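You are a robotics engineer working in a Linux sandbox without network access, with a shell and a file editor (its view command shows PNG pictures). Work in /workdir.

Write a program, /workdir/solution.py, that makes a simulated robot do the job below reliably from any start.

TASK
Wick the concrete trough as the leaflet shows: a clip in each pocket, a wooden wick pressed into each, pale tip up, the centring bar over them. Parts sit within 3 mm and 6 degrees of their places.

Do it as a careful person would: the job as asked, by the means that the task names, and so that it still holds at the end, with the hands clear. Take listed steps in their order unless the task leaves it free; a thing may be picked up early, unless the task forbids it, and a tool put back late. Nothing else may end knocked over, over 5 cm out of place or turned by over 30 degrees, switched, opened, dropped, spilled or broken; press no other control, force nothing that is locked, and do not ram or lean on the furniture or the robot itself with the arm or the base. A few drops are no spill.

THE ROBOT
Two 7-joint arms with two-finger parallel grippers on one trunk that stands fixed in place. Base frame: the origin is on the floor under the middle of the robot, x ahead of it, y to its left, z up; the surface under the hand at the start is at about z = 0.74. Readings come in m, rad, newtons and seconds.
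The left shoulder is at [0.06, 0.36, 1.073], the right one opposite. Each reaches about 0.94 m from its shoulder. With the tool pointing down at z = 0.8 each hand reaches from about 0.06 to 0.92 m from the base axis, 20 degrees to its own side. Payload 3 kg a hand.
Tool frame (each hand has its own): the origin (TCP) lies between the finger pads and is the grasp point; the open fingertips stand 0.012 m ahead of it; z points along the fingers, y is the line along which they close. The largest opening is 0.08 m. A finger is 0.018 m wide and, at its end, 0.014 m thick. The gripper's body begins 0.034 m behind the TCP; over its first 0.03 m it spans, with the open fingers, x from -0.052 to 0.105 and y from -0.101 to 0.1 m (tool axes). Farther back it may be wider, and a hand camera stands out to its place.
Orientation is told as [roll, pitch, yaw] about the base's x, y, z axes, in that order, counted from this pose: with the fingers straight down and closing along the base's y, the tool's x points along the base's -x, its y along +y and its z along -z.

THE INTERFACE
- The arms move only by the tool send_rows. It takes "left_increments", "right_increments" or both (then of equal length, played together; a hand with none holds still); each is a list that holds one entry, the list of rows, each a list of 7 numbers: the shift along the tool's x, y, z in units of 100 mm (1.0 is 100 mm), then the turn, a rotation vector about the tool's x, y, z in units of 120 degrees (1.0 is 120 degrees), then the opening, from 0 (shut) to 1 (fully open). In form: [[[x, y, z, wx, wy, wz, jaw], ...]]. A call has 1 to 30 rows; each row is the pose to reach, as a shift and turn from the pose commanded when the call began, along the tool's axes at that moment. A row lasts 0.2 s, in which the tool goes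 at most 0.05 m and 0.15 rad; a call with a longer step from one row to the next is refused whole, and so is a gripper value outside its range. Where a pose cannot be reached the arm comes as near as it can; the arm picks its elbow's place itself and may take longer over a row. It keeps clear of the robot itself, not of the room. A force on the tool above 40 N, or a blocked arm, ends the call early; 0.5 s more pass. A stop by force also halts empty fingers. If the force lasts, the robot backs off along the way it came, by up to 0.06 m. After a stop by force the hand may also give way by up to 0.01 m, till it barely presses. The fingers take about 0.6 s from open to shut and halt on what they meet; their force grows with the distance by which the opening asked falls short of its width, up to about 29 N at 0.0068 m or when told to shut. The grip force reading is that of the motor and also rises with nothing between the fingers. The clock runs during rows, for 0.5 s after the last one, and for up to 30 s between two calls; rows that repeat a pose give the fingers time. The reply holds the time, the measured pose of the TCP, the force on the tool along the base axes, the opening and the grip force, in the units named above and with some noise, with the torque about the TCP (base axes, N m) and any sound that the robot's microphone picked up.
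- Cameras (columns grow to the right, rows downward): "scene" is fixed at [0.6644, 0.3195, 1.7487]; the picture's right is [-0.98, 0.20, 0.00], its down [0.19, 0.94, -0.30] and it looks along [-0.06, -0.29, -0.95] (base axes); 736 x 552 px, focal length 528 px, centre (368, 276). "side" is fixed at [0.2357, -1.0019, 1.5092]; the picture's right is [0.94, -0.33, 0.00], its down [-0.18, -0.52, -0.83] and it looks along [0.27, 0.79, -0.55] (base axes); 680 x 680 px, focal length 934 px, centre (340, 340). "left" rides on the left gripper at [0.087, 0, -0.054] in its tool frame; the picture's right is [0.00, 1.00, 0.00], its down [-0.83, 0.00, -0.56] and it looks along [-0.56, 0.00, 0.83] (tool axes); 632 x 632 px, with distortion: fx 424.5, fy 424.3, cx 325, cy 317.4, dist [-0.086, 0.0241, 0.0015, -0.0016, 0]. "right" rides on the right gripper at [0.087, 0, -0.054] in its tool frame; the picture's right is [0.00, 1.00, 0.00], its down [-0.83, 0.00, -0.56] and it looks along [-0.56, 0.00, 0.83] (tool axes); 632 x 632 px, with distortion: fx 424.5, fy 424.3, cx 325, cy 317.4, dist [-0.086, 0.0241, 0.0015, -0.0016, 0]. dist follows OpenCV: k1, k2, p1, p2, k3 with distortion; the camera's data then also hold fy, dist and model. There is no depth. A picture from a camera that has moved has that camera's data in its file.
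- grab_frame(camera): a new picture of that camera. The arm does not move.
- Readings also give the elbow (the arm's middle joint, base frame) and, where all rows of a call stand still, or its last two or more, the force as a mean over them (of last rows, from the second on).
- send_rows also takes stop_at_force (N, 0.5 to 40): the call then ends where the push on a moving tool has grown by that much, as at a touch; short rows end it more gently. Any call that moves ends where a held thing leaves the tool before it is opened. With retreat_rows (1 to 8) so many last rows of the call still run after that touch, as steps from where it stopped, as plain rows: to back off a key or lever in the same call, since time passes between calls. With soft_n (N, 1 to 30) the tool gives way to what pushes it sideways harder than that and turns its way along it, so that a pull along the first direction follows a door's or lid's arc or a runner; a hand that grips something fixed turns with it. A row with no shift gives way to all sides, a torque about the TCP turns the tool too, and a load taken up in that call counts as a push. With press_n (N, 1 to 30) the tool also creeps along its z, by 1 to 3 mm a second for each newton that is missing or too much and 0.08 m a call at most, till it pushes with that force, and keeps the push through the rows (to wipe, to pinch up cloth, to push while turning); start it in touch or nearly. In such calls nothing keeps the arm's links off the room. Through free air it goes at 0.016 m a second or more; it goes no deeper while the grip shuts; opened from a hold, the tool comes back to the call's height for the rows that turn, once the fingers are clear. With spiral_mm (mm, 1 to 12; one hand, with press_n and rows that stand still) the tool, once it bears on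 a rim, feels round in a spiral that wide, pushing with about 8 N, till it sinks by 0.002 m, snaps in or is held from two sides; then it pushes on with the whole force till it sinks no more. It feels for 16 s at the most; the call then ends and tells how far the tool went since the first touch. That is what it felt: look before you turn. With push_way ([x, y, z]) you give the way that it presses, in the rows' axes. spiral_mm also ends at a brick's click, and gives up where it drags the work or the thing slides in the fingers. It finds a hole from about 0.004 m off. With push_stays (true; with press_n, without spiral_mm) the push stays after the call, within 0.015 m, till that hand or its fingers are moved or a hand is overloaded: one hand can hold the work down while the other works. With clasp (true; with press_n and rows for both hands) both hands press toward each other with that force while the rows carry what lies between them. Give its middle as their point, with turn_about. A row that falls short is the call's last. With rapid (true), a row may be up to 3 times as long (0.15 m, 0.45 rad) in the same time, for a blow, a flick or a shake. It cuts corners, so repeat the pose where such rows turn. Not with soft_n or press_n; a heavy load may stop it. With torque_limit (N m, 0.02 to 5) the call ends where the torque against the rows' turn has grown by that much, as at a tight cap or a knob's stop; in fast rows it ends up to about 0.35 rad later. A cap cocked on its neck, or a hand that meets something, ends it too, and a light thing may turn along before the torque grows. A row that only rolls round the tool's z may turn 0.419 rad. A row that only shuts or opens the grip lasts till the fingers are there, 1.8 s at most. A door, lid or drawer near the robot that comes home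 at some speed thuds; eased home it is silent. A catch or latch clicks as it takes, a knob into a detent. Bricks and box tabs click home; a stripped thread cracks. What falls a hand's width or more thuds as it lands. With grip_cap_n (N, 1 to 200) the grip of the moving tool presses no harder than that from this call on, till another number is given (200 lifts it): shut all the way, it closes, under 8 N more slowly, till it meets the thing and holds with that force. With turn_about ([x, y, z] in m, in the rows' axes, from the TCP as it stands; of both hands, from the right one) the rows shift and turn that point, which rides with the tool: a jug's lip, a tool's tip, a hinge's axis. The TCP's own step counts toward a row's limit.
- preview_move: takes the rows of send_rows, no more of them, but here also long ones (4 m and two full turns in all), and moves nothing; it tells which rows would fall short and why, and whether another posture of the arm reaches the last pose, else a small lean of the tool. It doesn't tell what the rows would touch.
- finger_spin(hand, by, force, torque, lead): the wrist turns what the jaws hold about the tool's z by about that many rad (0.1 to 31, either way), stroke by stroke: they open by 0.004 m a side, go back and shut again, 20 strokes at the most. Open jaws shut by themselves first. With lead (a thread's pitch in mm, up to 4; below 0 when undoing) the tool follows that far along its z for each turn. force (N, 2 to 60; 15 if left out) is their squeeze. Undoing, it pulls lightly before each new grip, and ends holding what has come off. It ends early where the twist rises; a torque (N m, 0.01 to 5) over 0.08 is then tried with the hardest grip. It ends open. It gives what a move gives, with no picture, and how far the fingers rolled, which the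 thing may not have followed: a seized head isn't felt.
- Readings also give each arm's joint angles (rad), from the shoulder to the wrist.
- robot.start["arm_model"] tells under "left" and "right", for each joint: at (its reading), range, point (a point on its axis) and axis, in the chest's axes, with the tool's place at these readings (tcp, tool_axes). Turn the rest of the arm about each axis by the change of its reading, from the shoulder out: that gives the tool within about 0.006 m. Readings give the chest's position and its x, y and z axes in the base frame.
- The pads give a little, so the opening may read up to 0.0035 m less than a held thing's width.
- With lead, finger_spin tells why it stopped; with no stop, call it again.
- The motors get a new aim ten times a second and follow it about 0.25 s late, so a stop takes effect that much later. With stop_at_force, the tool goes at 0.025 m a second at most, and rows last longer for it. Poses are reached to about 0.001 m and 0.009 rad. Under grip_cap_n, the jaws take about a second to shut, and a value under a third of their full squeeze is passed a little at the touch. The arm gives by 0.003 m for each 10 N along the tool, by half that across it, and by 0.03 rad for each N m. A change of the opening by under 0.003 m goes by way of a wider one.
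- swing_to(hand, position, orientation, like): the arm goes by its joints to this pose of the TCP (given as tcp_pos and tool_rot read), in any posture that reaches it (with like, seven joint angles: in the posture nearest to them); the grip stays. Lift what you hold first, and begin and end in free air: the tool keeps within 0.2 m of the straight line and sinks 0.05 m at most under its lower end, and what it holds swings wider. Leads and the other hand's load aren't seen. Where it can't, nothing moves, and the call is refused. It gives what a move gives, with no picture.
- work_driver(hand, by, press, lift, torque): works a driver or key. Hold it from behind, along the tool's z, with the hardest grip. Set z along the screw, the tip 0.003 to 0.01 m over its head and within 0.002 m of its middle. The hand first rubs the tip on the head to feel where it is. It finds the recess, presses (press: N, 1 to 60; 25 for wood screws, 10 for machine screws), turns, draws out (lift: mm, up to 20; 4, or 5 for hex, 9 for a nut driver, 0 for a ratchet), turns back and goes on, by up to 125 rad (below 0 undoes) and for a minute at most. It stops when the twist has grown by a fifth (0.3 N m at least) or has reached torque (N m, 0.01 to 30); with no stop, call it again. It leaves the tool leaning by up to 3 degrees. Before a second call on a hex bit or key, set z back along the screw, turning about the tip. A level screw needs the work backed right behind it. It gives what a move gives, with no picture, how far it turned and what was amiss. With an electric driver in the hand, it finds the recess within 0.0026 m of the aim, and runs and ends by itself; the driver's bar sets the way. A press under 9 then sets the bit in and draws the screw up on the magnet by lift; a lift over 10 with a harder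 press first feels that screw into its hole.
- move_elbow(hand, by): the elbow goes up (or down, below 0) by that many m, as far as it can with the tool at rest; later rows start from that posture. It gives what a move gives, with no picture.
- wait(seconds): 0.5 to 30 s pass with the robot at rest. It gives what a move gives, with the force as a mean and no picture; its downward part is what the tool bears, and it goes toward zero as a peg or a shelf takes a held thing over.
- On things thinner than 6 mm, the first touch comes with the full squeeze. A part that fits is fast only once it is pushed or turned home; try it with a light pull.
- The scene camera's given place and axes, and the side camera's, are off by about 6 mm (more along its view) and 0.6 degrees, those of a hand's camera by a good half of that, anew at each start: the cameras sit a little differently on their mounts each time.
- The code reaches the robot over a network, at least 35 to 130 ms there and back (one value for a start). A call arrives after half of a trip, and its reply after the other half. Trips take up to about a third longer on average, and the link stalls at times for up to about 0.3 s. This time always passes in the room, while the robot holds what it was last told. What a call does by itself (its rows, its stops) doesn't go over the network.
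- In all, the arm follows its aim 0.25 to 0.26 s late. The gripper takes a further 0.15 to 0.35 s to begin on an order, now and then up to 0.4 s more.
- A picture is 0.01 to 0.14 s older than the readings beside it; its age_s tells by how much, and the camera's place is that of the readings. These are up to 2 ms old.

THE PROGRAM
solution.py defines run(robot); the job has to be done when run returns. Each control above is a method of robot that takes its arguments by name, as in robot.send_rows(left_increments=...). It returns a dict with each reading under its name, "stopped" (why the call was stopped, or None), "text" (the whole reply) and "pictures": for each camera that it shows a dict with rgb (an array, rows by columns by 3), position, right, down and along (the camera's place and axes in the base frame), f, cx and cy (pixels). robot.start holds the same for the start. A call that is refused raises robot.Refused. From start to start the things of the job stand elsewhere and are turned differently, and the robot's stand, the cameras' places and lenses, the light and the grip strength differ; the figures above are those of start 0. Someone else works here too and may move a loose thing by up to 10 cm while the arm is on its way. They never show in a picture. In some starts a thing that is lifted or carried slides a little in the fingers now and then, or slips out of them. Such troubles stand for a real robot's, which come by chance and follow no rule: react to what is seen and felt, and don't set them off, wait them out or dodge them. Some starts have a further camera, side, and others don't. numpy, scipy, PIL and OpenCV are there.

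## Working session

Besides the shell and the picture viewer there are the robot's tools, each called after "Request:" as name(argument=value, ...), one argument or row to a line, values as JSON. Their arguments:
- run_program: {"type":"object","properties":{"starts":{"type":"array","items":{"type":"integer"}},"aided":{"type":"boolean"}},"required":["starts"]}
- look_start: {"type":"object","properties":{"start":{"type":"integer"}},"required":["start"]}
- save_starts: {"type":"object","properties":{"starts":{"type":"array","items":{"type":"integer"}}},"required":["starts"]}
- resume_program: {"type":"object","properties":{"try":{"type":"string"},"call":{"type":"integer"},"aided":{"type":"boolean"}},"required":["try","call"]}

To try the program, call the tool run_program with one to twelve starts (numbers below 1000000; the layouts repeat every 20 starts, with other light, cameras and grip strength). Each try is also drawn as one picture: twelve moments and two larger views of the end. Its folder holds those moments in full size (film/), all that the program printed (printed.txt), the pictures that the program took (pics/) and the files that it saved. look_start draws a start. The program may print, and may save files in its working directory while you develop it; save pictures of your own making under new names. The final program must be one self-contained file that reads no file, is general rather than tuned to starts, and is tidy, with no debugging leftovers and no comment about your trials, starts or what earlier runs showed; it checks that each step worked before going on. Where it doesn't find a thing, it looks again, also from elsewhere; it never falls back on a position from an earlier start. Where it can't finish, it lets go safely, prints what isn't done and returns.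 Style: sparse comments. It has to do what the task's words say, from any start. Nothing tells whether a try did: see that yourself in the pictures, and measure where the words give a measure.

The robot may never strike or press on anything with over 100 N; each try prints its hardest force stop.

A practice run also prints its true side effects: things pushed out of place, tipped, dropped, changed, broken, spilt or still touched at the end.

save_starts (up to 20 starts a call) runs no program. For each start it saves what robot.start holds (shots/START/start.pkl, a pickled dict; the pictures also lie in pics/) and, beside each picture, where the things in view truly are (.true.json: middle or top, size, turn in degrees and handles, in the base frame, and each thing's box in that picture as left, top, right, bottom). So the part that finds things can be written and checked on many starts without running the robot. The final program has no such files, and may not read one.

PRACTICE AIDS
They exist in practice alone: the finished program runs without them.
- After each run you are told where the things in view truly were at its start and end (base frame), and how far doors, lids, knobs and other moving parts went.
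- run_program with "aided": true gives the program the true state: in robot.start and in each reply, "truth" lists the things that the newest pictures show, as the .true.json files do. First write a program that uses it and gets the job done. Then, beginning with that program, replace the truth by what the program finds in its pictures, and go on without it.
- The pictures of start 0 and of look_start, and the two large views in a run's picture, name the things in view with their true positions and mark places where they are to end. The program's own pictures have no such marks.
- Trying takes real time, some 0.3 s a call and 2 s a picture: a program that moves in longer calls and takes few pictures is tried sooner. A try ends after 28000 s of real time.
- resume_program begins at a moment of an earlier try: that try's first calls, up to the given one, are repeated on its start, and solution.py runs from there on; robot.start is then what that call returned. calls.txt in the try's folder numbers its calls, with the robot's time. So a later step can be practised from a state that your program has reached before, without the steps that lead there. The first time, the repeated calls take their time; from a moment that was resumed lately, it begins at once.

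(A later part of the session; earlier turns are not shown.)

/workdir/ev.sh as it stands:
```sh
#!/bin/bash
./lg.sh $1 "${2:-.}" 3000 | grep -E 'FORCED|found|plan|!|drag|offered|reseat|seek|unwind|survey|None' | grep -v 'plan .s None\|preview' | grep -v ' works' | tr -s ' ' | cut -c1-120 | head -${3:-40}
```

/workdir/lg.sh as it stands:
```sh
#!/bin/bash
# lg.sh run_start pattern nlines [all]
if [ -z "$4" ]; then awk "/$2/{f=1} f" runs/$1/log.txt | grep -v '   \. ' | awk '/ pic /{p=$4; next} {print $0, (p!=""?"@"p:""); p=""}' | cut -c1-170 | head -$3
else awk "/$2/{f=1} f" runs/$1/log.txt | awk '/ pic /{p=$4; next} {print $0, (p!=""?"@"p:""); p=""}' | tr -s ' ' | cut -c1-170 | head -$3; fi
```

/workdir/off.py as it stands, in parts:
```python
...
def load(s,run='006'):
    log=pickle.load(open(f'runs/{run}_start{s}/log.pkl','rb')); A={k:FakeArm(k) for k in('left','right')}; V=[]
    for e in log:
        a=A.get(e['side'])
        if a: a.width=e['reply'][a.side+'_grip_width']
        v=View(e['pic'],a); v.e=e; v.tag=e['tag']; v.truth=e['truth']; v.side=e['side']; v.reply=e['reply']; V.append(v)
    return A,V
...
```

```bash
cd /workdir; awk '$1>=500 && $1<=600' runs/020_start10/log.txt | grep -v preview | tr -s ' ' | cut -c1-170 | head -70
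```

```text
 500.9 #380 . l 3 [ 483.8 -199.5 891.4] w1.1 e0.7,0.1,1.1 grip=200 
 502.1 #381 . l 3 [ 483.8 -199.5 891.3] w1.1 e0.7,0.1,1.0 grip=200 
 503.8 #382 . r 3 [ 482.4 -238.4 867.1] w26.0 e2.0,-0.4,-1.8 
 506.1 #383 . r 8 [ 481.6 -262.1 895.1] w26.0 e1.2,0.6,1.5 stop=10 
 508.3 #384 . l 8 [ 482.2 -101.9 988.8] w1.1 e1.1,-0.8,-0.4 
 508.3 > deliver left
 512.2 #386 . r 15 [ 401.7 -620. 1101.8] w26.0 e1.3,-0.0,1.9 
 512.2 plan 0s left w1/14 [-0.98 -0. 52.99] lean 45>0 tilt 0 [511.77 224.51 752.65] works
 512.2 > insert left 
 516.5 #389 . l 16 [ 481. -100.7 989.2] w1.1 e-0.1,0.4,0.0 
 520.1 #390 . l 15 [515.1 226. 886.6] w1.1 e2.1,0.7,1.4 
 520.1 #391 pic 78 left
 520.1 meas trough [ 0.06 -0.09 -0.12 -0. -0.07 -0.03] sup 0.93
 520.1 load wick change [ 0.03 0.05 -0.09 -0.04 -0.01 0.05] sup 0.94 [ 0.93 0.06 -0.78 -0.27]
 523.4 #392 . l 12 [512.5 225.1 830.5] w1.1 e-0.1,-0.5,0.1 stop=5 
 523.4 #393 pic 79 left
 523.4 meas trough [-0.1 0.13 -0.14 -0.01 -0.01 -0.02] sup 0.92
 523.4 load wick change [ 0.09 -0.01 -0.03 0.03 0. -0.03] sup 0.94 [ 0.64 -0.25 -0.55 -0.23]
 524.6 #394 . l 2 [512.5 225.2 830.6] w1.1 e-0.3,-0.2,0.2 stop=5 
 529.8 #395 . l 26 [512.9 225.1 806.9] w1.1 e0.1,-0.3,5.5 [-0.6, 1.9, -0.4] stop=3 STOP the force on the tool ch ['heard: snap']
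 532.0 #396 . l 11 [513.2 225.4 806.7] w1.1 e0.4,-0.0,7.3 stop=10 STOP the force on the tool ch 
 533.6 #397 . l 3 [513.2 225.4 806.7] w8.5 e0.0,0.0,0.0 
 535.6 #398 . l 7 [512.5 225.7 830.5] w8.5 e-0.7,0.3,-1.2 stop=10 
 535.6 > inspect
 536.9 #399 . l 3 [513.1 225.2 843.1] w8.5 e0.1,-0.3,-0.3 
 540.4 #401 . l 9 [520.9 280.9 909.3] w79.4 e0.9,-0.6,0.2 
 540.4 #402 pic 80 left
 543.4 #404 . l 10 [522. 286. 908.8] w79.4 e-0.3,-0.1,-0.2 
 543.4 #405 pic 81 left
 548.3 #407 . l 19 [514.2 281.6 908.7] w79.4 e1.0,-0.8,-0.4 
 548.3 #408 pic 82 left
 548.3 meas trough [-0.03 0.04 0.17 0.02 0.05 0.03] sup 0.95
 548.3 seen clip [ 0.36 0.41 0.06 0.43 -0.91 0.24] sup 0.79 like 0.50
 548.3 seen clip [-0.12 0.47 -0.77 0.94 0.84 -0.06] sup 0.71 like 0.48
 548.3 seen wick [ 0.47 0.5 1.38 0.09 -0.43 0.13] sup 0.90 like 0.75
 548.3 > fetch wick
 553.2 #410 . l 14 [ 401.2 619.9 1100.1] w79.4 e-0.1,-0.1,0.3 
 556.9 #412 . r 14 [ 624.6 -249.8 908.3] w79.8 e-1.3,1.1,0.6 
 556.9 #413 pic 83 right
 556.9 meas wick block [ 0.74 0.5 0.29 0. -0.01 -0.18] sup 0.96
 556.9 seen wick [-0.03 1.63 3.81 5.14 -0.11 0.33] sup 0.62 like 0.73
 556.9 seen wick [ 1.76 2.92 2.46 5.63 -2.39 -0.43] sup 0.67 like 0.68
 564.5 #437 . r 14 [ 402.9 -617.9 1100.3] w79.8 e2.4,2.0,0.5 
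 564.5 plan 1s right w1/8 [ 0. 0. 52.] lean 20>20 tilt 0 [516.23 286.42 752.63] works
 564.5 > take wick 
 568.6 #441 . r 14 [ 619.2 -251. 848.1] w21.4 e-1.9,0.9,-0.7 
 568.6 #442 pic 84 right
 568.6 meas wick block [-1.29 0.08 -0.34 -0. 0.01 -0.06] sup 0.93
 571.0 #443 . r 5 [ 619.5 -249.9 833.7] w13.2 e-1.4,1.9,0.1 stop=5 
 572.5 #444 . r 2 [ 621.8 -251.4 833.7] w10.1 e0.9,0.4,0.1 stop=5 
 572.5 #445 pic 85 right
 572.5 meas wick block [ 0.04 -0.29 -0.15 -0. 0. 0.01] sup 0.92
 574.1 #446 . r 13 [ 622.2 -252.4 828.1] w7.0 e1.2,-1.3,29.4 stop=5 STOP the force on the tool ch 
 574.1 ! Setback('the right hand touched something on its way')
 574.1 > fetch wick
 575.4 #447 . r 3 [ 623. -252.5 846. ] w7.0 e0.8,-0.1,-0.1 
 581.1 #449 . r 19 [ 624.4 -251.3 907.2] w80.1 e-2.0,-0.5,-0.6 
 581.1 #450 pic 86 right
 581.1 meas wick block [ 1.28 0.46 0.29 0. -0.01 0.06] sup 0.91
 581.1 seen wick [-0.09 4.43 4.78 4.39 -0.03 0. ] sup 0.67 like 0.78
 581.1 seen wick [ 0.42 1.13 -0.33 2.86 -0.42 0.01] sup 0.70 like 0.66
 587.9 #467 . r 14 [ 397.3 -619.3 1097.3] w80.1 e-2.8,0.4,-2.5 
 587.9 plan 0s right w1/8 [ 0. 0. 52.] lean 20>20 tilt 0 [516.23 286.42 752.63] works
 587.9 > take wick 
 592.0 #471 . r 14 [ 623.4 -303.1 848.9] w15.8 e-0.2,-1.4,0.3 
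 592.0 #472 pic 87 right
 592.0 meas wick block [-0.88 -0.37 -0.11 0. 0.03 -0.07] sup 0.97
 593.9 #473 . r 5 [ 622.5 -301.9 832.8] w8.0 e-1.3,-0.5,-0.6 stop=5 
 593.9 #474 pic 88 right
 593.9 meas wick block [-0.17 -0.15 -0.01 0. 0.01 0.01] sup 1.00
```

```bash
cd /workdir && awk '$1>=658 && $1<=720' runs/020_start10/log.txt | tr -s ' ' | cut -c1-190 | head -44
```

```text
 658.5 #508 . r 7 [ 469.4 -230.7 777.1] w18.4 e-0.2,0.4,-0.4 stop=10 
 658.5 > deliver right
 658.5 plan 0s None
 658.5 plan 0s right w18/31 [ 0. -12.69 11.12] lean 0>45 tilt 45 [ 480. -276.77 853.23] 
 658.5 > hand_over right 
 662.0 #511 . r 12 [ 470.6 -230.3 869.2] w18.4 e1.0,0.7,-0.7 
 664.8 #512 . r 11 [ 481.2 -279.3 870.6] w18.4 e0.7,-1.2,0.7 
 668.3 #514 . l 13 [ 440.9 206.9 1039.7] w79.4 e-3.7,-0.8,0.0 
 671.5 #515 . l 13 [ 481. -143.6 989.9] w79.4 e-0.3,-2.5,1.1 
 673.8 #516 . l 8 [ 477.9 -198.1 932. ] w79.4 e-3.4,-0.5,-0.2 
 673.8 #517 pic 95 left
 677.4 #518 . l 14 [ 477.2 -198.5 932.9] w79.4 e-3.9,-0.7,0.7 
 677.4 #519 pic 96 left
 679.8 #520 . l 8 [ 477.4 -198.7 933.5] w79.4 e-3.6,-0.9,0.7 
 679.8 #521 pic 97 left
 680.8 #522 . r 1 [ 481.6 -278.9 870.4] w18.4 e1.1,-0.8,0.5 
 680.8 offered wick [ 480.4 -254.41 878.78] tilt 45 like 0.80 sup 0.90 1s [ 0.6 -0.59 -0.78 45. ]
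 684.1 #523 . l 3 [ 477.3 -198.7 933.5] w13.4 e-4.1,-1.1,0.9 
 685.9 #524 . l 6 [ 477.6 -216.4 918. ] w13.4 e-4.0,-0.2,0.9 stop=5 
 686.9 #525 . l 2 [ 480.2 -215.8 916.6] w13.4 e-1.4,0.4,-0.5 stop=5 
 688.4 #526 . l 13 [ 480.9 -220.6 910.7] w13.4 e-0.9,20.4,18.4 stop=5 [' far as the arm can: row 4 (row 4: joint 1, 2 at its end (1 is at the shoulder); short by 0.005 m and 0.0 rad)']
 690.4 #527 . l 7 [ 480.1 -142.9 989.3] w13.4 e-1.3,-1.8,0.2 
 690.4 ! Setback('the left hand touched something on its way')
 690.4 > deliver right
 690.4 plan 0s None
 690.4 plan 0s None
 690.4 plan 0s None
 690.4 ! Setback('there is no place for the wick')
 690.4 > deliver right
 690.4 plan 0s None
 690.4 plan 0s None
 690.4 plan 0s None
 690.4 ! Setback('there is no place for the wick')
 690.4 > deliver right
 690.4 plan 0s None
 690.4 plan 0s None
 690.4 plan 0s None
 690.4 ! Setback('there is no place for the wick')
 690.4 > deliver right
 690.4 plan 0s None
 690.4 plan 0s None
 690.4 plan 0s None
 690.4 ! Setback('there is no place for the wick')
 690.4 > deliver right
```

```bash
cd /workdir && awk '$1>=365 && $1<=430' runs/020_start10/log.txt | grep -v 'preview\| pic ' | tr -s ' ' | cut -c1-170 | head -50; echo; awk '$1>=593 && $1<=622' runs/020_start10/log.txt | grep -v 'preview' | tr -s ' ' | cut -c1-170 | head -30; awk '$1>=556 && $1<=565' runs/020_start10/log.txt | grep preview | cut -c1-200 | head -3
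```

```text
 366.0 #261 . l 7 [520.1 349.3 793.5] w14.2 e-1.3,0.7,0.0 stop=10 
 366.0 > inspect
 367.4 #262 . l 4 [519.5 346.8 843.6] w14.2 e-1.6,-2.0,-0.5 
 370.2 #264 . l 9 [520. 282.6 909.9] w80.2 e0.2,1.0,0.6 
 373.3 #267 . l 10 [521.6 286.4 909. ] w80.2 e-0.7,0.4,-0.2 
 378.2 #270 . l 19 [513.6 282. 909.1] w80.2 e0.3,0.1,-0.2 
 378.2 meas trough [-0.01 -0.04 0.17 0.01 0.06 0.07] sup 0.96
 378.2 seen clip [-0.17 -0.02 -0.11 0.9 -0.22 0.26] sup 0.79 like 0.51
 378.2 seen clip [ 0.15 0.23 0.07 0.07 -0.62 0.09] sup 0.75 like 0.46
 378.2 seen clip [-0.23 0.12 0.19 0.95 1.4 -0.4 ] sup 0.67 like 0.50
 378.2 > fetch wick
 382.4 #273 . l 14 [ 401.9 620.6 1099.9] w80.2 e0.7,0.8,-0.1 
 386.1 #275 . r 14 [ 623.8 -250.3 911.7] w79.8 e-2.8,1.9,2.6 
 386.1 meas wick block [-0.5 -0.45 -1.12 -0. -0.01 0.05] sup 1.00
 386.1 seen wick [-0.01 3.95 4.86 7.49 -0.14 0.38] sup 0.67 like 0.77
 386.1 seen wick [ 0.49 1.1 -0.19 2.84 -0.56 -0.14] sup 0.80 like 0.66
 386.1 seen wick [-0.33 1.15 -0.18 2.93 0.08 0.11] sup 0.67 like 0.64
 396.7 #317 . r 14 [ 393.6 -620.6 1098.4] w79.8 e-6.8,-1.0,-1.5 
 396.7 plan 1s right w1/8 [ 0. 0. 52.] lean 0>0 tilt 0 [511.77 224.51 752.65] works
 396.7 > take wick 
 400.9 #321 . r 15 [ 612. -197.7 848.7] w8.1 e-5.7,3.8,-0.1 
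 400.9 meas wick block [-0.24 0.03 -0.21 0. 0.01 -0.1 ] sup 1.00
 402.7 #323 . r 5 [ 613.6 -198.5 835.8] w8.1 e-5.2,3.3,2.4 stop=5 
 404.0 #324 . r 3 [ 617.7 -201.3 834.3] w8.1 e-1.1,0.5,0.9 stop=5 
 404.0 meas wick block [-0.24 -0.17 0.06 0. 0. 0.03] sup 0.93
 407.4 #326 . r 13 [ 618.2 -201. 799. ] w8.1 e0.6,0.5,0.3 stop=5 
 408.9 #327 . r 3 [ 618.2 -201. 799.1] w1.5 e0.5,0.4,0.3 grip=200 
 410.1 #328 . r 3 [ 618.2 -201. 799. ] w1.5 e0.5,0.4,0.2 grip=200 
 412.1 #329 . r 7 [ 617.7 -201.1 824. ] w1.5 e-0.0,0.3,0.2 stop=10 
 412.1 > deliver right
 412.1 plan 0s None
 412.1 plan 0s None
 412.1 plan 0s right w1/8 [ 0.48 0. 52.26] lean 0>0 tilt 0 [440.06 -80.04 743.01] works
 416.8 #334 . r 16 [440.2 -82.8 883.1] w1.5 e-0.1,-3.1,-1.2 
 421.0 #336 . r 17 [439.7 -81.1 807.4] w1.5 e-0.4,-1.2,-0.1 stop=5 
 424.8 #337 . r 15 [440.6 -81. 791.1] w1.5 e0.5,-1.1,-0.4 stop=3 STOP the force on the tool ch 
 426.4 #338 . r 3 [440.5 -81. 791.1] w10.3 e-0.1,0.0,0.0 
 428.5 #339 . r 7 [440.5 -81. 816. ] w10.3 e-0.1,0.0,-0.1 stop=10 
 428.5 > fetch wick
 428.5 > search wick 
 429.7 #340 . r 3 [439.2 -80.3 842.2] w10.3 e-1.4,0.7,-1.6 

 593.9 #473 . r 5 [ 622.5 -301.9 832.8] w8.0 e-1.3,-0.5,-0.6 stop=5 
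 593.9 #474 pic 88 right
 593.9 meas wick block [-0.17 -0.15 -0.01 0. 0.01 0.01] sup 1.00
 597.3 #475 . r 13 [ 624.5 -301.9 798.2] w8.0 e1.0,-0.7,-0.7 stop=5 
 598.8 #476 . r 3 [ 624.4 -302. 798.3] w1.3 e0.7,-0.6,-0.4 grip=200 
 600.0 #477 . r 3 [ 624.4 -301.9 798.3] w1.3 e0.7,-0.5,-0.4 grip=200 
 602.0 #478 . r 7 [ 622.9 -301.2 822.8] w1.3 e-0.8,0.2,-0.9 stop=10 
 602.0 > deliver right
 602.0 plan 0s None
 602.0 plan 0s None
 602.0 plan 0s right w1/8 [-0.79 -0. 51.32] lean 20>20 tilt 0 [ 480.12 -239.91 743.04] works
 607.7 #482 . r 22 [ 478.1 -240.3 882. ] w1.3 e-1.8,0.6,-1.6 
 607.7 #483 pic 89 right
 611.9 #484 . r 17 [ 478.9 -240.3 806.4] w1.3 e-0.9,0.6,0.2 stop=5 
 615.7 #485 . r 15 [ 479. -239.8 790.1] w1.3 e-0.8,1.1,-0.1 stop=3 STOP the force on the tool ch 
 617.1 #486 . r 3 [ 479. -239.8 790.1] w8.2 e0.0,0.0,0.0 
 619.1 #487 . r 7 [ 478.8 -240. 814.8] w8.2 e-0.2,-0.2,-0.3 stop=10 
 619.1 > fetch wick
 619.1 > search wick 
 620.4 #488 . r 3 [ 478.2 -238. 845.4] w8.2 e-0.7,1.9,-0.3 
 556.9 #414 preview right hand would fall short: row 6, 7 (row 6: joint 1 at its end (1 is at the shoulder); short by 0.214 m and 0.035 rad; another posture of the arm reaches the last pose)
 556.9 #415 preview right hand would fall short: row 6, 7 (row 6: joint 1 at its end (1 is at the shoulder); short by 0.211 m and 0.035 rad; another posture of the arm reaches the last pose)
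 556.9 #416 preview right hand would fall short: row 6, 7 (row 6: joint 1 at its end (1 is at the shoulder); short by 0.194 m and 0.035 rad; another posture of the arm reaches the last pose)
```

```bash
cd /workdir && python - <<'EOF'
import pickle, numpy as np
np.set_printoptions(precision=3, suppress=True, linewidth=160)
s=pickle.load(open('shots/10/start.pkl','rb'))
for side in ('left','right'):
    m=s['arm_model'][side]
    for k,v in m.items(): print(side,k,np.array(v).tolist())
for run in ('020','019'):
    L=pickle.load(open(f'runs/{run}_start10/log.pkl','rb'))
    for i,e in enumerate(L):
        if e['side']=='right' and (i<4 or i>12) and ('insert' in e['tag'] or 'take' in e['tag'] or 'survey' in e['tag'] or e['tag']=='fetch') and L[i-1]['tag']!=e['tag']:
            print(run,i,e['tag'],np.array(e['reply']['right_tcp_pos']),np.array(e['reply']['right_tool_rot']),np.array(e['reply']['right_joint angles']))
    del L
EOF
awk '$1>=386 && $1<=413' runs/020_start10/log.txt | grep preview | sed 's/.*row [0-9]*: //' | sed 's/(1 is at the shoulder)//' | cut -c1-70 | sort | uniq -c | sort -rn | head -12; grep -c preview runs/019_start10/log.txt
```

```text
left at [0.09303, -0.12322, 0.05725, 2.37469, 0.00908, 0.89012, 0.14382]
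left range [[-2.86234, 2.86234], [-1.72788, 1.72788], [-2.86234, 2.86234], [0.10472, 3.03687], [-2.86234, 2.86234], [-0.57596, 3.12414], [-3.64774, 2.07694]]
left point [[0.06, 0.36, 0.0], [0.06, 0.36, 0.0], [0.0213, 0.3636, 0.3136], [0.1023, 0.3513, 0.3237], [0.4489, 0.3003, 0.1461], [0.4489, 0.3003, 0.1461], [0.5359, 0.2876, 0.0391]]
left axis [[0.0, 0.0, -1.0], [0.0929, 0.9957, 0.0], [0.1224, -0.0114, -0.9924], [0.1492, 0.9888, 0.007], [-0.769, 0.1116, 0.6294], [0.1436, 0.9896, 0.0], [0.0001, 0.0, 1.0]]
left slides [False, False, False, False, False, False, False]
left tcp [0.5359, 0.2877, -0.0609]
left tool_axes [[-1.0, 0.0002, 0.0001], [0.0002, 1.0, 0.0], [-0.0001, 0.0, -1.0]]
right at [0.36582, -0.05812, 0.07941, 2.12825, 0.00524, 1.07128, 0.44262]
right range [[-2.86234, 2.86234], [-1.72788, 1.72788], [-2.86234, 2.86234], [0.10472, 3.03687], [-2.86234, 2.86234], [-0.57596, 3.12414], [-3.64774, 2.07694]]
right point [[0.06, -0.36, 0.0], [0.06, -0.36, 0.0], [0.0429, -0.3666, 0.3155], [0.1172, -0.3311, 0.3202], [0.4573, -0.1695, 0.2087], [0.4573, -0.1695, 0.2087], [0.5369, -0.1318, 0.1017]]
right axis [[0.0, 0.0, 1.0], [-0.3576, 0.9339, 0.0], [-0.0542, -0.0208, 0.9983], [-0.4304, 0.9026, -0.0046], [0.7933, 0.3758, -0.4791], [-0.4282, 0.9037, 0.0], [-0.0001, 0.0, -1.0]]
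right slides [False, False, False, False, False, False, False]
right tcp [0.5368, -0.1318, 0.0017]
right tool_axes [[-1.0, 0.0003, 0.0001], [0.0003, 1.0, 0.0], [-0.0001, 0.0, -1.0]]
020 0 survey [ 0.397 -0.2    1.148] [0. 0. 0.] [ 0.365 -0.59   0.065  2.438  0.037  1.292  0.408]
020 66 fetch [ 0.624 -0.25   0.912] [ 0.002 -0.002  0.065] [ 2.194 -0.761 -1.906  2.065 -0.887  0.995  0.698]
020 67 fetch/take [ 0.612 -0.198  0.849] [0.    0.002 1.633] [ 2.262 -1.108 -1.852  2.03  -1.248  1.138 -0.621]
020 73 fetch/search/take [ 0.453 -0.081  0.844] [0.001 0.002 0.072] [ 2.447 -0.771 -1.901  2.37  -1.094  0.833  1.274]
020 83 fetch [ 0.625 -0.25   0.908] [-0.002  0.005  0.06 ] [ 2.279 -0.646 -2.021  2.072 -0.754  0.915  0.628]
020 84 fetch/take [ 0.619 -0.251  0.848] [ 0.01  -0.342  1.625] [ 2.033 -1.197 -1.859  2.079 -1.059  0.927 -0.913]
020 86 fetch [ 0.624 -0.251  0.907] [0.002 0.    0.049] [ 2.231 -0.709 -1.963  2.07  -0.829  0.948  0.679]
020 87 fetch/take [ 0.623 -0.303  0.849] [ 0.    -0.352  1.625] [ 1.911 -1.295 -1.805  2.068 -1.122  1.021 -0.977]
020 93 fetch/search/take [ 0.471 -0.23   0.843] [0.003 0.003 2.4  ] [ 1.922 -0.97  -1.745  2.51  -1.311  1.004 -1.241]
019 0 survey [ 0.397 -0.2    1.148] [0. 0. 0.] [ 0.365 -0.59   0.065  2.438  0.037  1.292  0.408]
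019 46 fetch [ 0.624 -0.252  0.908] [0.    0.007 0.065] [ 0.998  0.445 -0.834  2.1    0.464  0.794 -0.192]
019 47 fetch/take [ 0.616 -0.202  0.85 ] [ 0.003 -0.005  1.633] [ 0.716  0.468 -0.436  2.108  0.337  0.634 -1.588]
019 49 deliver/insert [0.508 0.226 0.888] [ 0.003 -0.002  1.517] [ 1.166  0.827 -0.344  1.347  0.3    1.019 -0.749]
019 54 fetch [ 0.626 -0.25   0.912] [-0.004  0.002  0.07 ] [ 0.888  0.394 -0.716  2.1    0.365  0.773 -0.124]
019 55 fetch/take [ 0.622 -0.251  0.853] [ 0.    -0.171  1.639] [ 0.459  0.424 -0.291  2.129  0.494  0.641 -1.848]
019 57 deliver/insert [0.512 0.288 0.878] [ 0.    -0.167  1.516] [ 1.068  0.937 -0.187  1.176  0.302  0.911 -0.719]
019 62 fetch [ 0.624 -0.248  0.907] [0.002 0.    0.066] [ 0.742  0.354 -0.557  2.117  0.279  0.738 -0.061]
019 65 fetch [ 0.627 -0.252  0.908] [0.002 0.003 0.065] [ 0.747  0.367 -0.571  2.103  0.291  0.749 -0.075]
      2 joint 1, 2 at its end ; short by 0.157 m and 0.035 rad; another postur
      1 joint 1, 2 at its end ; short by 0.213 m and 0.07 rad; another posture
      1 joint 1, 2 at its end ; short by 0.209 m and 0.035 rad; another postur
      1 joint 1, 2 at its end ; short by 0.208 m and 0.035 rad; another postur
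      1 joint 1, 2 at its end ; short by 0.194 m and 0.035 rad; another postur
      1 joint 1, 2 at its end ; short by 0.192 m and 0.035 rad; another postur
      1 joint 1, 2 at its end ; short by 0.19 m and 0.052 rad; another posture
      1 joint 1, 2 at its end ; short by 0.175 m and 0.035 rad; another postur
      1 joint 1, 2 at its end ; short by 0.173 m and 0.035 rad; another postur
      1 joint 1, 2 at its end ; short by 0.156 m and 0.035 rad; another postur
      1 joint 1, 2 at its end ; short by 0.141 m and 0.035 rad; another postur
      1 joint 1, 2 at its end ; short by 0.137 m and 0.017 rad; another postur
0
```

```bash
cd /workdir && df -h . | tail -1; python - <<'EOF'
import pickle, numpy as np, glob
for f in sorted(glob.glob('runs/01[5-9]_start*/log.pkl')+glob.glob('runs/020_start*/log.pkl')):
    L=pickle.load(open(f,'rb')); out=[]
    for side in ('right','left'):
        q=np.array([e['reply'][side+'_joint angles'] for e in L if e['side']==side])
        out.append(''.join(str(min(9,int(abs(v)/0.3))) for v in q[:70,2]))
    print(f[5:-8],*out,sep=' | '); del L
EOF
python - <<'EOF'
import pickle, numpy as np
np.set_printoptions(precision=2, suppress=True, linewidth=160)
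L=pickle.load(open('/workdir/runs/020_start10/log.pkl','rb'))
for i,e in enumerate(L[:18]):
    if e['side']=='right' or i==17: print(i,e['tag'],np.array(e['reply']['right_tcp_pos']),np.array(e['reply']['right_tool_rot']),np.array(e['reply']['right_joint angles']), e['reply']['right_elbow'])
EOF
```

```text
/dev/vda        252G  8.5G   73G  11% /
015_start0 | 0010000010000000100000010111010210210110110000000000101002000000112102 | 0010000100000000000000000000000000000000000000000000000000000000000000
015_start3 | 0010000010000010000010000010000111010111021221121221122221111122122222 | 0010000000000000000000000000010000000000000000000000000110110000000000
015_start6 | 00100000100000000000000000000000000000000000000000 | 0010000000000000000100000000000000000000000000
015_start8 | 0010000010000000100000010000100101100102210111133330012120000001232321 | 0010000000100000000010000000000000010000000001000010000111001200001200
017_start0 | 00100000 | 00100001000000000000000
017_start3 | 001000000022211 | 001000000000000000000000000001111
017_start6 | 00100000 | 00100000000000100000000010000000000000000000100
017_start8 | 00100000 | 00100000001000000100100
018_start0 | 0010000000001001000000120000001100001011110000000000112211000121100001 | 00100001000000000000000000000000000001110000011
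018_start8 | 00100000100000001000000101112222221211111221 | 0010000000100000000010000100100000000000000000000000000000000000000010
019_start1 | 0010000011110010111100101100001111001100001001100011113666666666666 | 0010000000000000010000000001001000000101011010010000001001001101101100
019_start10 | 00100000211112000011001 | 0010000000110101110011110111001110011111122211224333431122223233444444
019_start11 | 00100000112110100000000000000000000000000000 | 0010000010000000000100000000100112222212232555200000000000000211000111
019_start3 | 0010000000222221001110020011110211211111112111222223401201301221223323 | 001000000000000001000000000000111100001111
019_start5 | 00100000010013 | 0010000100000222323221111122323122112231211111223211112232111122320010
019_start7 | 0010000010000000100000100000011000011000000000010 | 00100000000000000000000000000000000000
020_start1 | 00100000111100101111001011000012110010010000011001000000001 | 001000000000000001000000000100100000010
020_start10 | 001000006776666665555666666665555565 | 001000000011010111001110000000111001000100221112133266655555555
020_start3 | 00100000002221110000000100000001000000000000000 | 0010000000000000000000000000111100001666
020_start5 | 00100000222 | 0010000100000000010000000000001000000000010000011111000222211021122311
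0 survey [ 0.4  -0.2   1.15] [0. 0. 0.] [ 0.36 -0.59  0.07  2.44  0.04  1.29  0.41] [-0.0425, -0.3937, 1.3803]
1 survey [ 0.66 -0.3   1.15] [-0.   0.   0.6] [ 0.27  0.14 -0.18  1.7   0.02  1.31 -0.52] [0.1818, -0.3431, 1.3752]
2 survey [ 0.4  -0.62  1.1 ] [0.  0.  0.7] [-0.03 -0.47 -0.56  2.4  -0.27  1.16 -1.13] [-0.0202, -0.4019, 1.3867]
6 survey/calibrate [0.51 0.24 0.94] [-0.18 -0.07  2.16] [ 0.84  0.66  0.12  1.51 -0.09  0.78 -1.18] [0.2241, -0.164, 1.2737]
7 survey/calibrate [0.51 0.26 0.89] [-0.   -0.25  1.46] [ 0.87  0.77  0.07  1.46  0.12  0.7  -0.63] [0.2354, -0.145, 1.2434]
8 survey/calibrate [0.49 0.25 1.01] [0.   0.   0.96] [ 1.03  0.68 -0.11  1.23  0.07  1.24 -0.04] [0.2015, -0.1385, 1.2676]
9 survey/calibrate [0.5  0.25 0.92] [ 0.08 -0.14  0.76] [ 1.01  0.71 -0.09  1.45  0.16  0.83  0.08] [0.2079, -0.1365, 1.2596]
10 survey/calibrate [0.49 0.26 0.91] [ 0.17 -0.11 -0.05] [ 1.18  0.76 -0.28  1.46  0.27  0.76  0.86] [0.1841, -0.1163, 1.2476]
17 fetch [ 0.4  -0.62  1.1 ] [0.  0.  0.7] [ 0.53 -0.77 -0.98  2.35 -0.64  1.34 -0.83] [-0.0674, -0.5147, 1.3291]
```

```bash
cd /workdir && ./lg.sh 020_start3 FORCED 400 all | grep -v 'preview' | sed -n '5,44p' | cut -c1-140; ./lg.sh 020_start3 FORCED 400 all | grep preview | head -3
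```

```text
 510.0 > search centring bar 
 512.0 #335 . r 6 [ 476. -143.3 982.1] w80.1 e-0.4,-1.3,1.3 
 515.0 #338 . r 10 [ 506.9 -152.3 979.6] w80.1 e-0.2,1.2,-1.4 @79
 517.9 #341 . r 9 [ 532.9 -135.2 980.6] w80.1 e-0.6,1.1,0.1 @80
 517.9 found centring bar [ 506.18 -123.23 748.02] tilt 177 like 0.82 sup 0.90 17s [ -0.18 0.23 -0.02 180. ] @81
 517.9 plan 2s None 
 517.9 plan 2s right w28/40 [42. 0. 1.] lean 3>45 tilt 135 [ 478. -129.19 899.19] 
 517.9 > take centring bar 
 544.0 #345 . r 17 [ 470.4 -148.4 843.8] w39.7 e-1.3,-0.3,0.1 
 548.0 #347 . r 15 [ 471.9 -147.9 779.1] w39.7 e0.5,0.5,1.0 stop=5 @82
 550.7 #349 . r 9 [ 471. -149. 755.9] w39.7 e-0.5,-0.4,-0.3 stop=5 @83
 552.4 #350 . r 3 [ 471. -149. 756.] w27.3 e-0.4,-0.3,-0.1 grip=200 
 553.6 #351 . r 3 [ 471. -149. 756.] w27.3 e-0.4,-0.3,-0.1 grip=200 
 555.6 #352 . r 7 [ 472. -148.8 781.2] w27.3 e0.6,-0.1,0.1 stop=10 
 555.6 > deliver right 
 555.6 plan 0s None 
 555.6 plan 0s None 
 555.6 plan 0s right w28/40 [-42.7 -0. 1.26] lean 0>45 tilt 135 [ 478. -129.19 899.19] 
 555.6 > hand_over right 
 561.0 #355 . r 22 [ 434. -127.6 898.5] w27.3 e-0.9,1.1,-0.1 
 564.4 #357 . l 13 [ 463.8 271.3 1040.9] w80.0 e-0.2,-1.1,1.0 
 567.7 #358 . l 13 [520.3 -22.5 991.5] w80.0 e1.3,-1.1,2.4 
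 569.9 #359 . l 8 [519.9 -50.6 963. ] w80.0 e0.9,-0.9,2.2 
 573.5 #361 . l 14 [519.7 -50.9 963.2] w80.0 e0.4,-1.1,2.7 @84
 575.9 #363 . l 8 [520. -50.7 963.7] w80.0 e0.7,-0.5,2.8 @85
 576.9 #365 . r 1 [ 434. -127.7 898.4] w27.3 e-0.9,1.0,-0.2 @86
 576.9 offered centring bar [ 477.99 -122.07 893.45] tilt 135 like 0.77 sup 0.98 2s [ -0.99 -0.93 -0.45 135. ] 
 581.0 #366 . l 3 [520.1 -50.7 963.7] w20.2 e0.9,-0.8,3.0 
 584.4 #367 . l 14 [519.6 -96.4 917.7] w20.2 e0.5,-1.8,2.7 stop=5 
 585.5 #368 . l 2 [519.8 -94.2 915.4] w20.2 e0.7,0.4,0.4 stop=5 
 588.7 #369 . l 13 [ 520.2 -118.8 889.8] w20.2 e1.0,0.7,-0.5 stop=5 
 590.1 #370 . l 3 [ 520.3 -118.7 889.9] w7.6 e0.8,0.6,-0.3 grip=200 
 591.3 #371 . l 3 [ 520.3 -118.8 889.9] w7.6 e0.8,0.5,-0.3 grip=200 
 593.3 #372 . r 3 [ 434. -127.6 898.3] w35.2 e-0.9,1.1,-0.3 
 595.5 #373 . r 8 [ 434.5 -152.2 923.2] w35.2 e-0.4,1.2,-0.2 stop=10 
 597.8 #374 . l 8 [518.4 -20.1 988.1] w7.6 e-0.8,1.5,-0.9 
 597.8 > deliver left 
 597.8 plan 0s None 
 597.8 plan 0s None 
 601.5 #376 . r 14 [ 398.5 -621.3 1103.3] w35.2 e-1.1,-0.9,3.0 
 601.5 #377 preview left hand would fall short: row 5, 6 (row 5: joint 1, 7 at its end (1 is at the shoulder); short by 0.003 m and 0.559 rad; another posture of the arm 
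 601.5 #378 preview left hand would fall short: row 5, 6 (row 5: joint 1, 7 at its end (1 is at the shoulder); short by 0.003 m and 0.559 rad; another posture of the arm 
 601.5 #379 preview left hand would fall short: row 5, 6 (row 5: joint 1, 7 at its end (1 is at the shoulder); short by 0.003 m and 0.559 rad; another posture of the arm 
```

```bash
cd /workdir && ./ev.sh 020_start5 FORCED 24; grep -B9 -A3 "slipped\|was stopped" runs/020_start5/log.txt | grep -v ' pic ' | tr -s ' ' | cut -c1-170 | head -30;  ./ev.sh 020_start1 FORCED 14
```

```text
 392.7 FORCED DROP centring bar 0.75 
 394.3 ! Slip('dropped for a test') 
 403.9 found centring bar [557.89 120.76 749.12] tilt 178 like 0.77 sup 0.96 18s [ 1.11 -0.76 -1.12 180. ] @75
 403.9 plan 1s left w28/40 [-90.08 0. 1.18] lean 10>46 tilt 135 [602. 9.19 899.19] 
 438.4 plan 0s left w28/40 [90.6 0. 1.16] lean 10>46 tilt 135 [602. 9.19 899.19] 
 458.9 offered centring bar [603.01 2.28 893.53] tilt 135 like 0.75 sup 0.96 2s [ -0.01 0.72 -1.53 135. ] @80
 482.8 plan 0s right w8/20 [-44.1 0.2 13. ] lean 45>45 tilt 45 [522. 30.81 880.81] 
 503.2 offered centring bar [518.78 39.08 885.75] tilt 45 like 0.83 sup 0.91 2s [ 1.22 -1.08 -0.75 45. ] @83
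 529.3 plan 0s left w28/40 [-41.66 -0. 12.7 ] lean 45>0 tilt 0 [520. 0. 743.] 
 559.8 found centring bar [519.86 -1.47 749.2 ] tilt 1 like 1.07 sup 0.94 18s [ 0.14 -0.53 -1.2 0. ] @87
 607.0 ! Slip('the centring bar slipped out of the fingers') @93
 607.8 ! Setback('the left arm was stopped') 
 619.7 found centring bar [513.16 -0.8 749.17] tilt 0 like 1.09 sup 0.99 18s [ 0.84 -1.2 -1.17 0. ] @96
 592.2 > take centring bar 
 595.4 #390 . l 11 [520.5 -1.5 843. ] w39.6 e0.6,0.4,-0.3 
 599.2 #392 . l 15 [520.5 -1.9 778.7] w39.6 e0.0,0.2,0.2 stop=5 
 601.9 #394 . l 9 [521.4 -1.7 757. ] w39.6 e1.1,0.1,0.4 [1.3, -1.7, -0.7] stop=5 
 603.9 #395 . l 3 [521.4 -1.8 757.1] w27.5 e0.8,-0.0,0.4 grip=200 
 605.0 #396 . l 3 [521.4 -1.8 757.1] w27.5 e0.8,-0.0,0.4 grip=200 
 607.0 #397 . l 7 [520.8 -1.5 781.4] w0.2 e0.2,0.3,-0.3 stop=10 
 607.0 ! Slip('the centring bar slipped out of the fingers')
 607.0 > fetch centring bar
 607.0 > search centring bar 
 607.8 #398 . l 4 [520.9 -1.5 782.5] w0.2 e0.3,0.3,-61.1 STOP the held thing left the 
 607.8 ! Setback('the left arm was stopped')
 607.8 > fetch centring bar
 607.8 > search centring bar 
 609.1 #399 . l 4 [520.2 -1.4 842.5] w0.2 e-0.7,0.1,-1.2 
 431.8 FORCED DROP centring bar 0.83 
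 433.2 ! Slip('dropped for a test') 
 443.3 found centring bar [594.63 100.47 799.43] tilt 14 like 1.05 sup 0.95 18s [-0.63 -0.47 1.57 14. ] @75
 443.3 plan 2s right w28/40 [88. 0. 15.] lean 14>0 tilt 0 [480. 0. 743.] 
 475.5 plan 0s right w28/40 [-87.6 -0. 15.4] lean 14>0 tilt 0 [480. 0. 743.] 
 501.9 found centring bar [481.83 -0.38 747.56] tilt 0 like 1.12 sup 0.97 17s [ 0.17 -0.62 0.44 0. ] @81
 541.6 ! Setback('the centring bar is not where it was') @87
 541.6 > seek centring bar 
```

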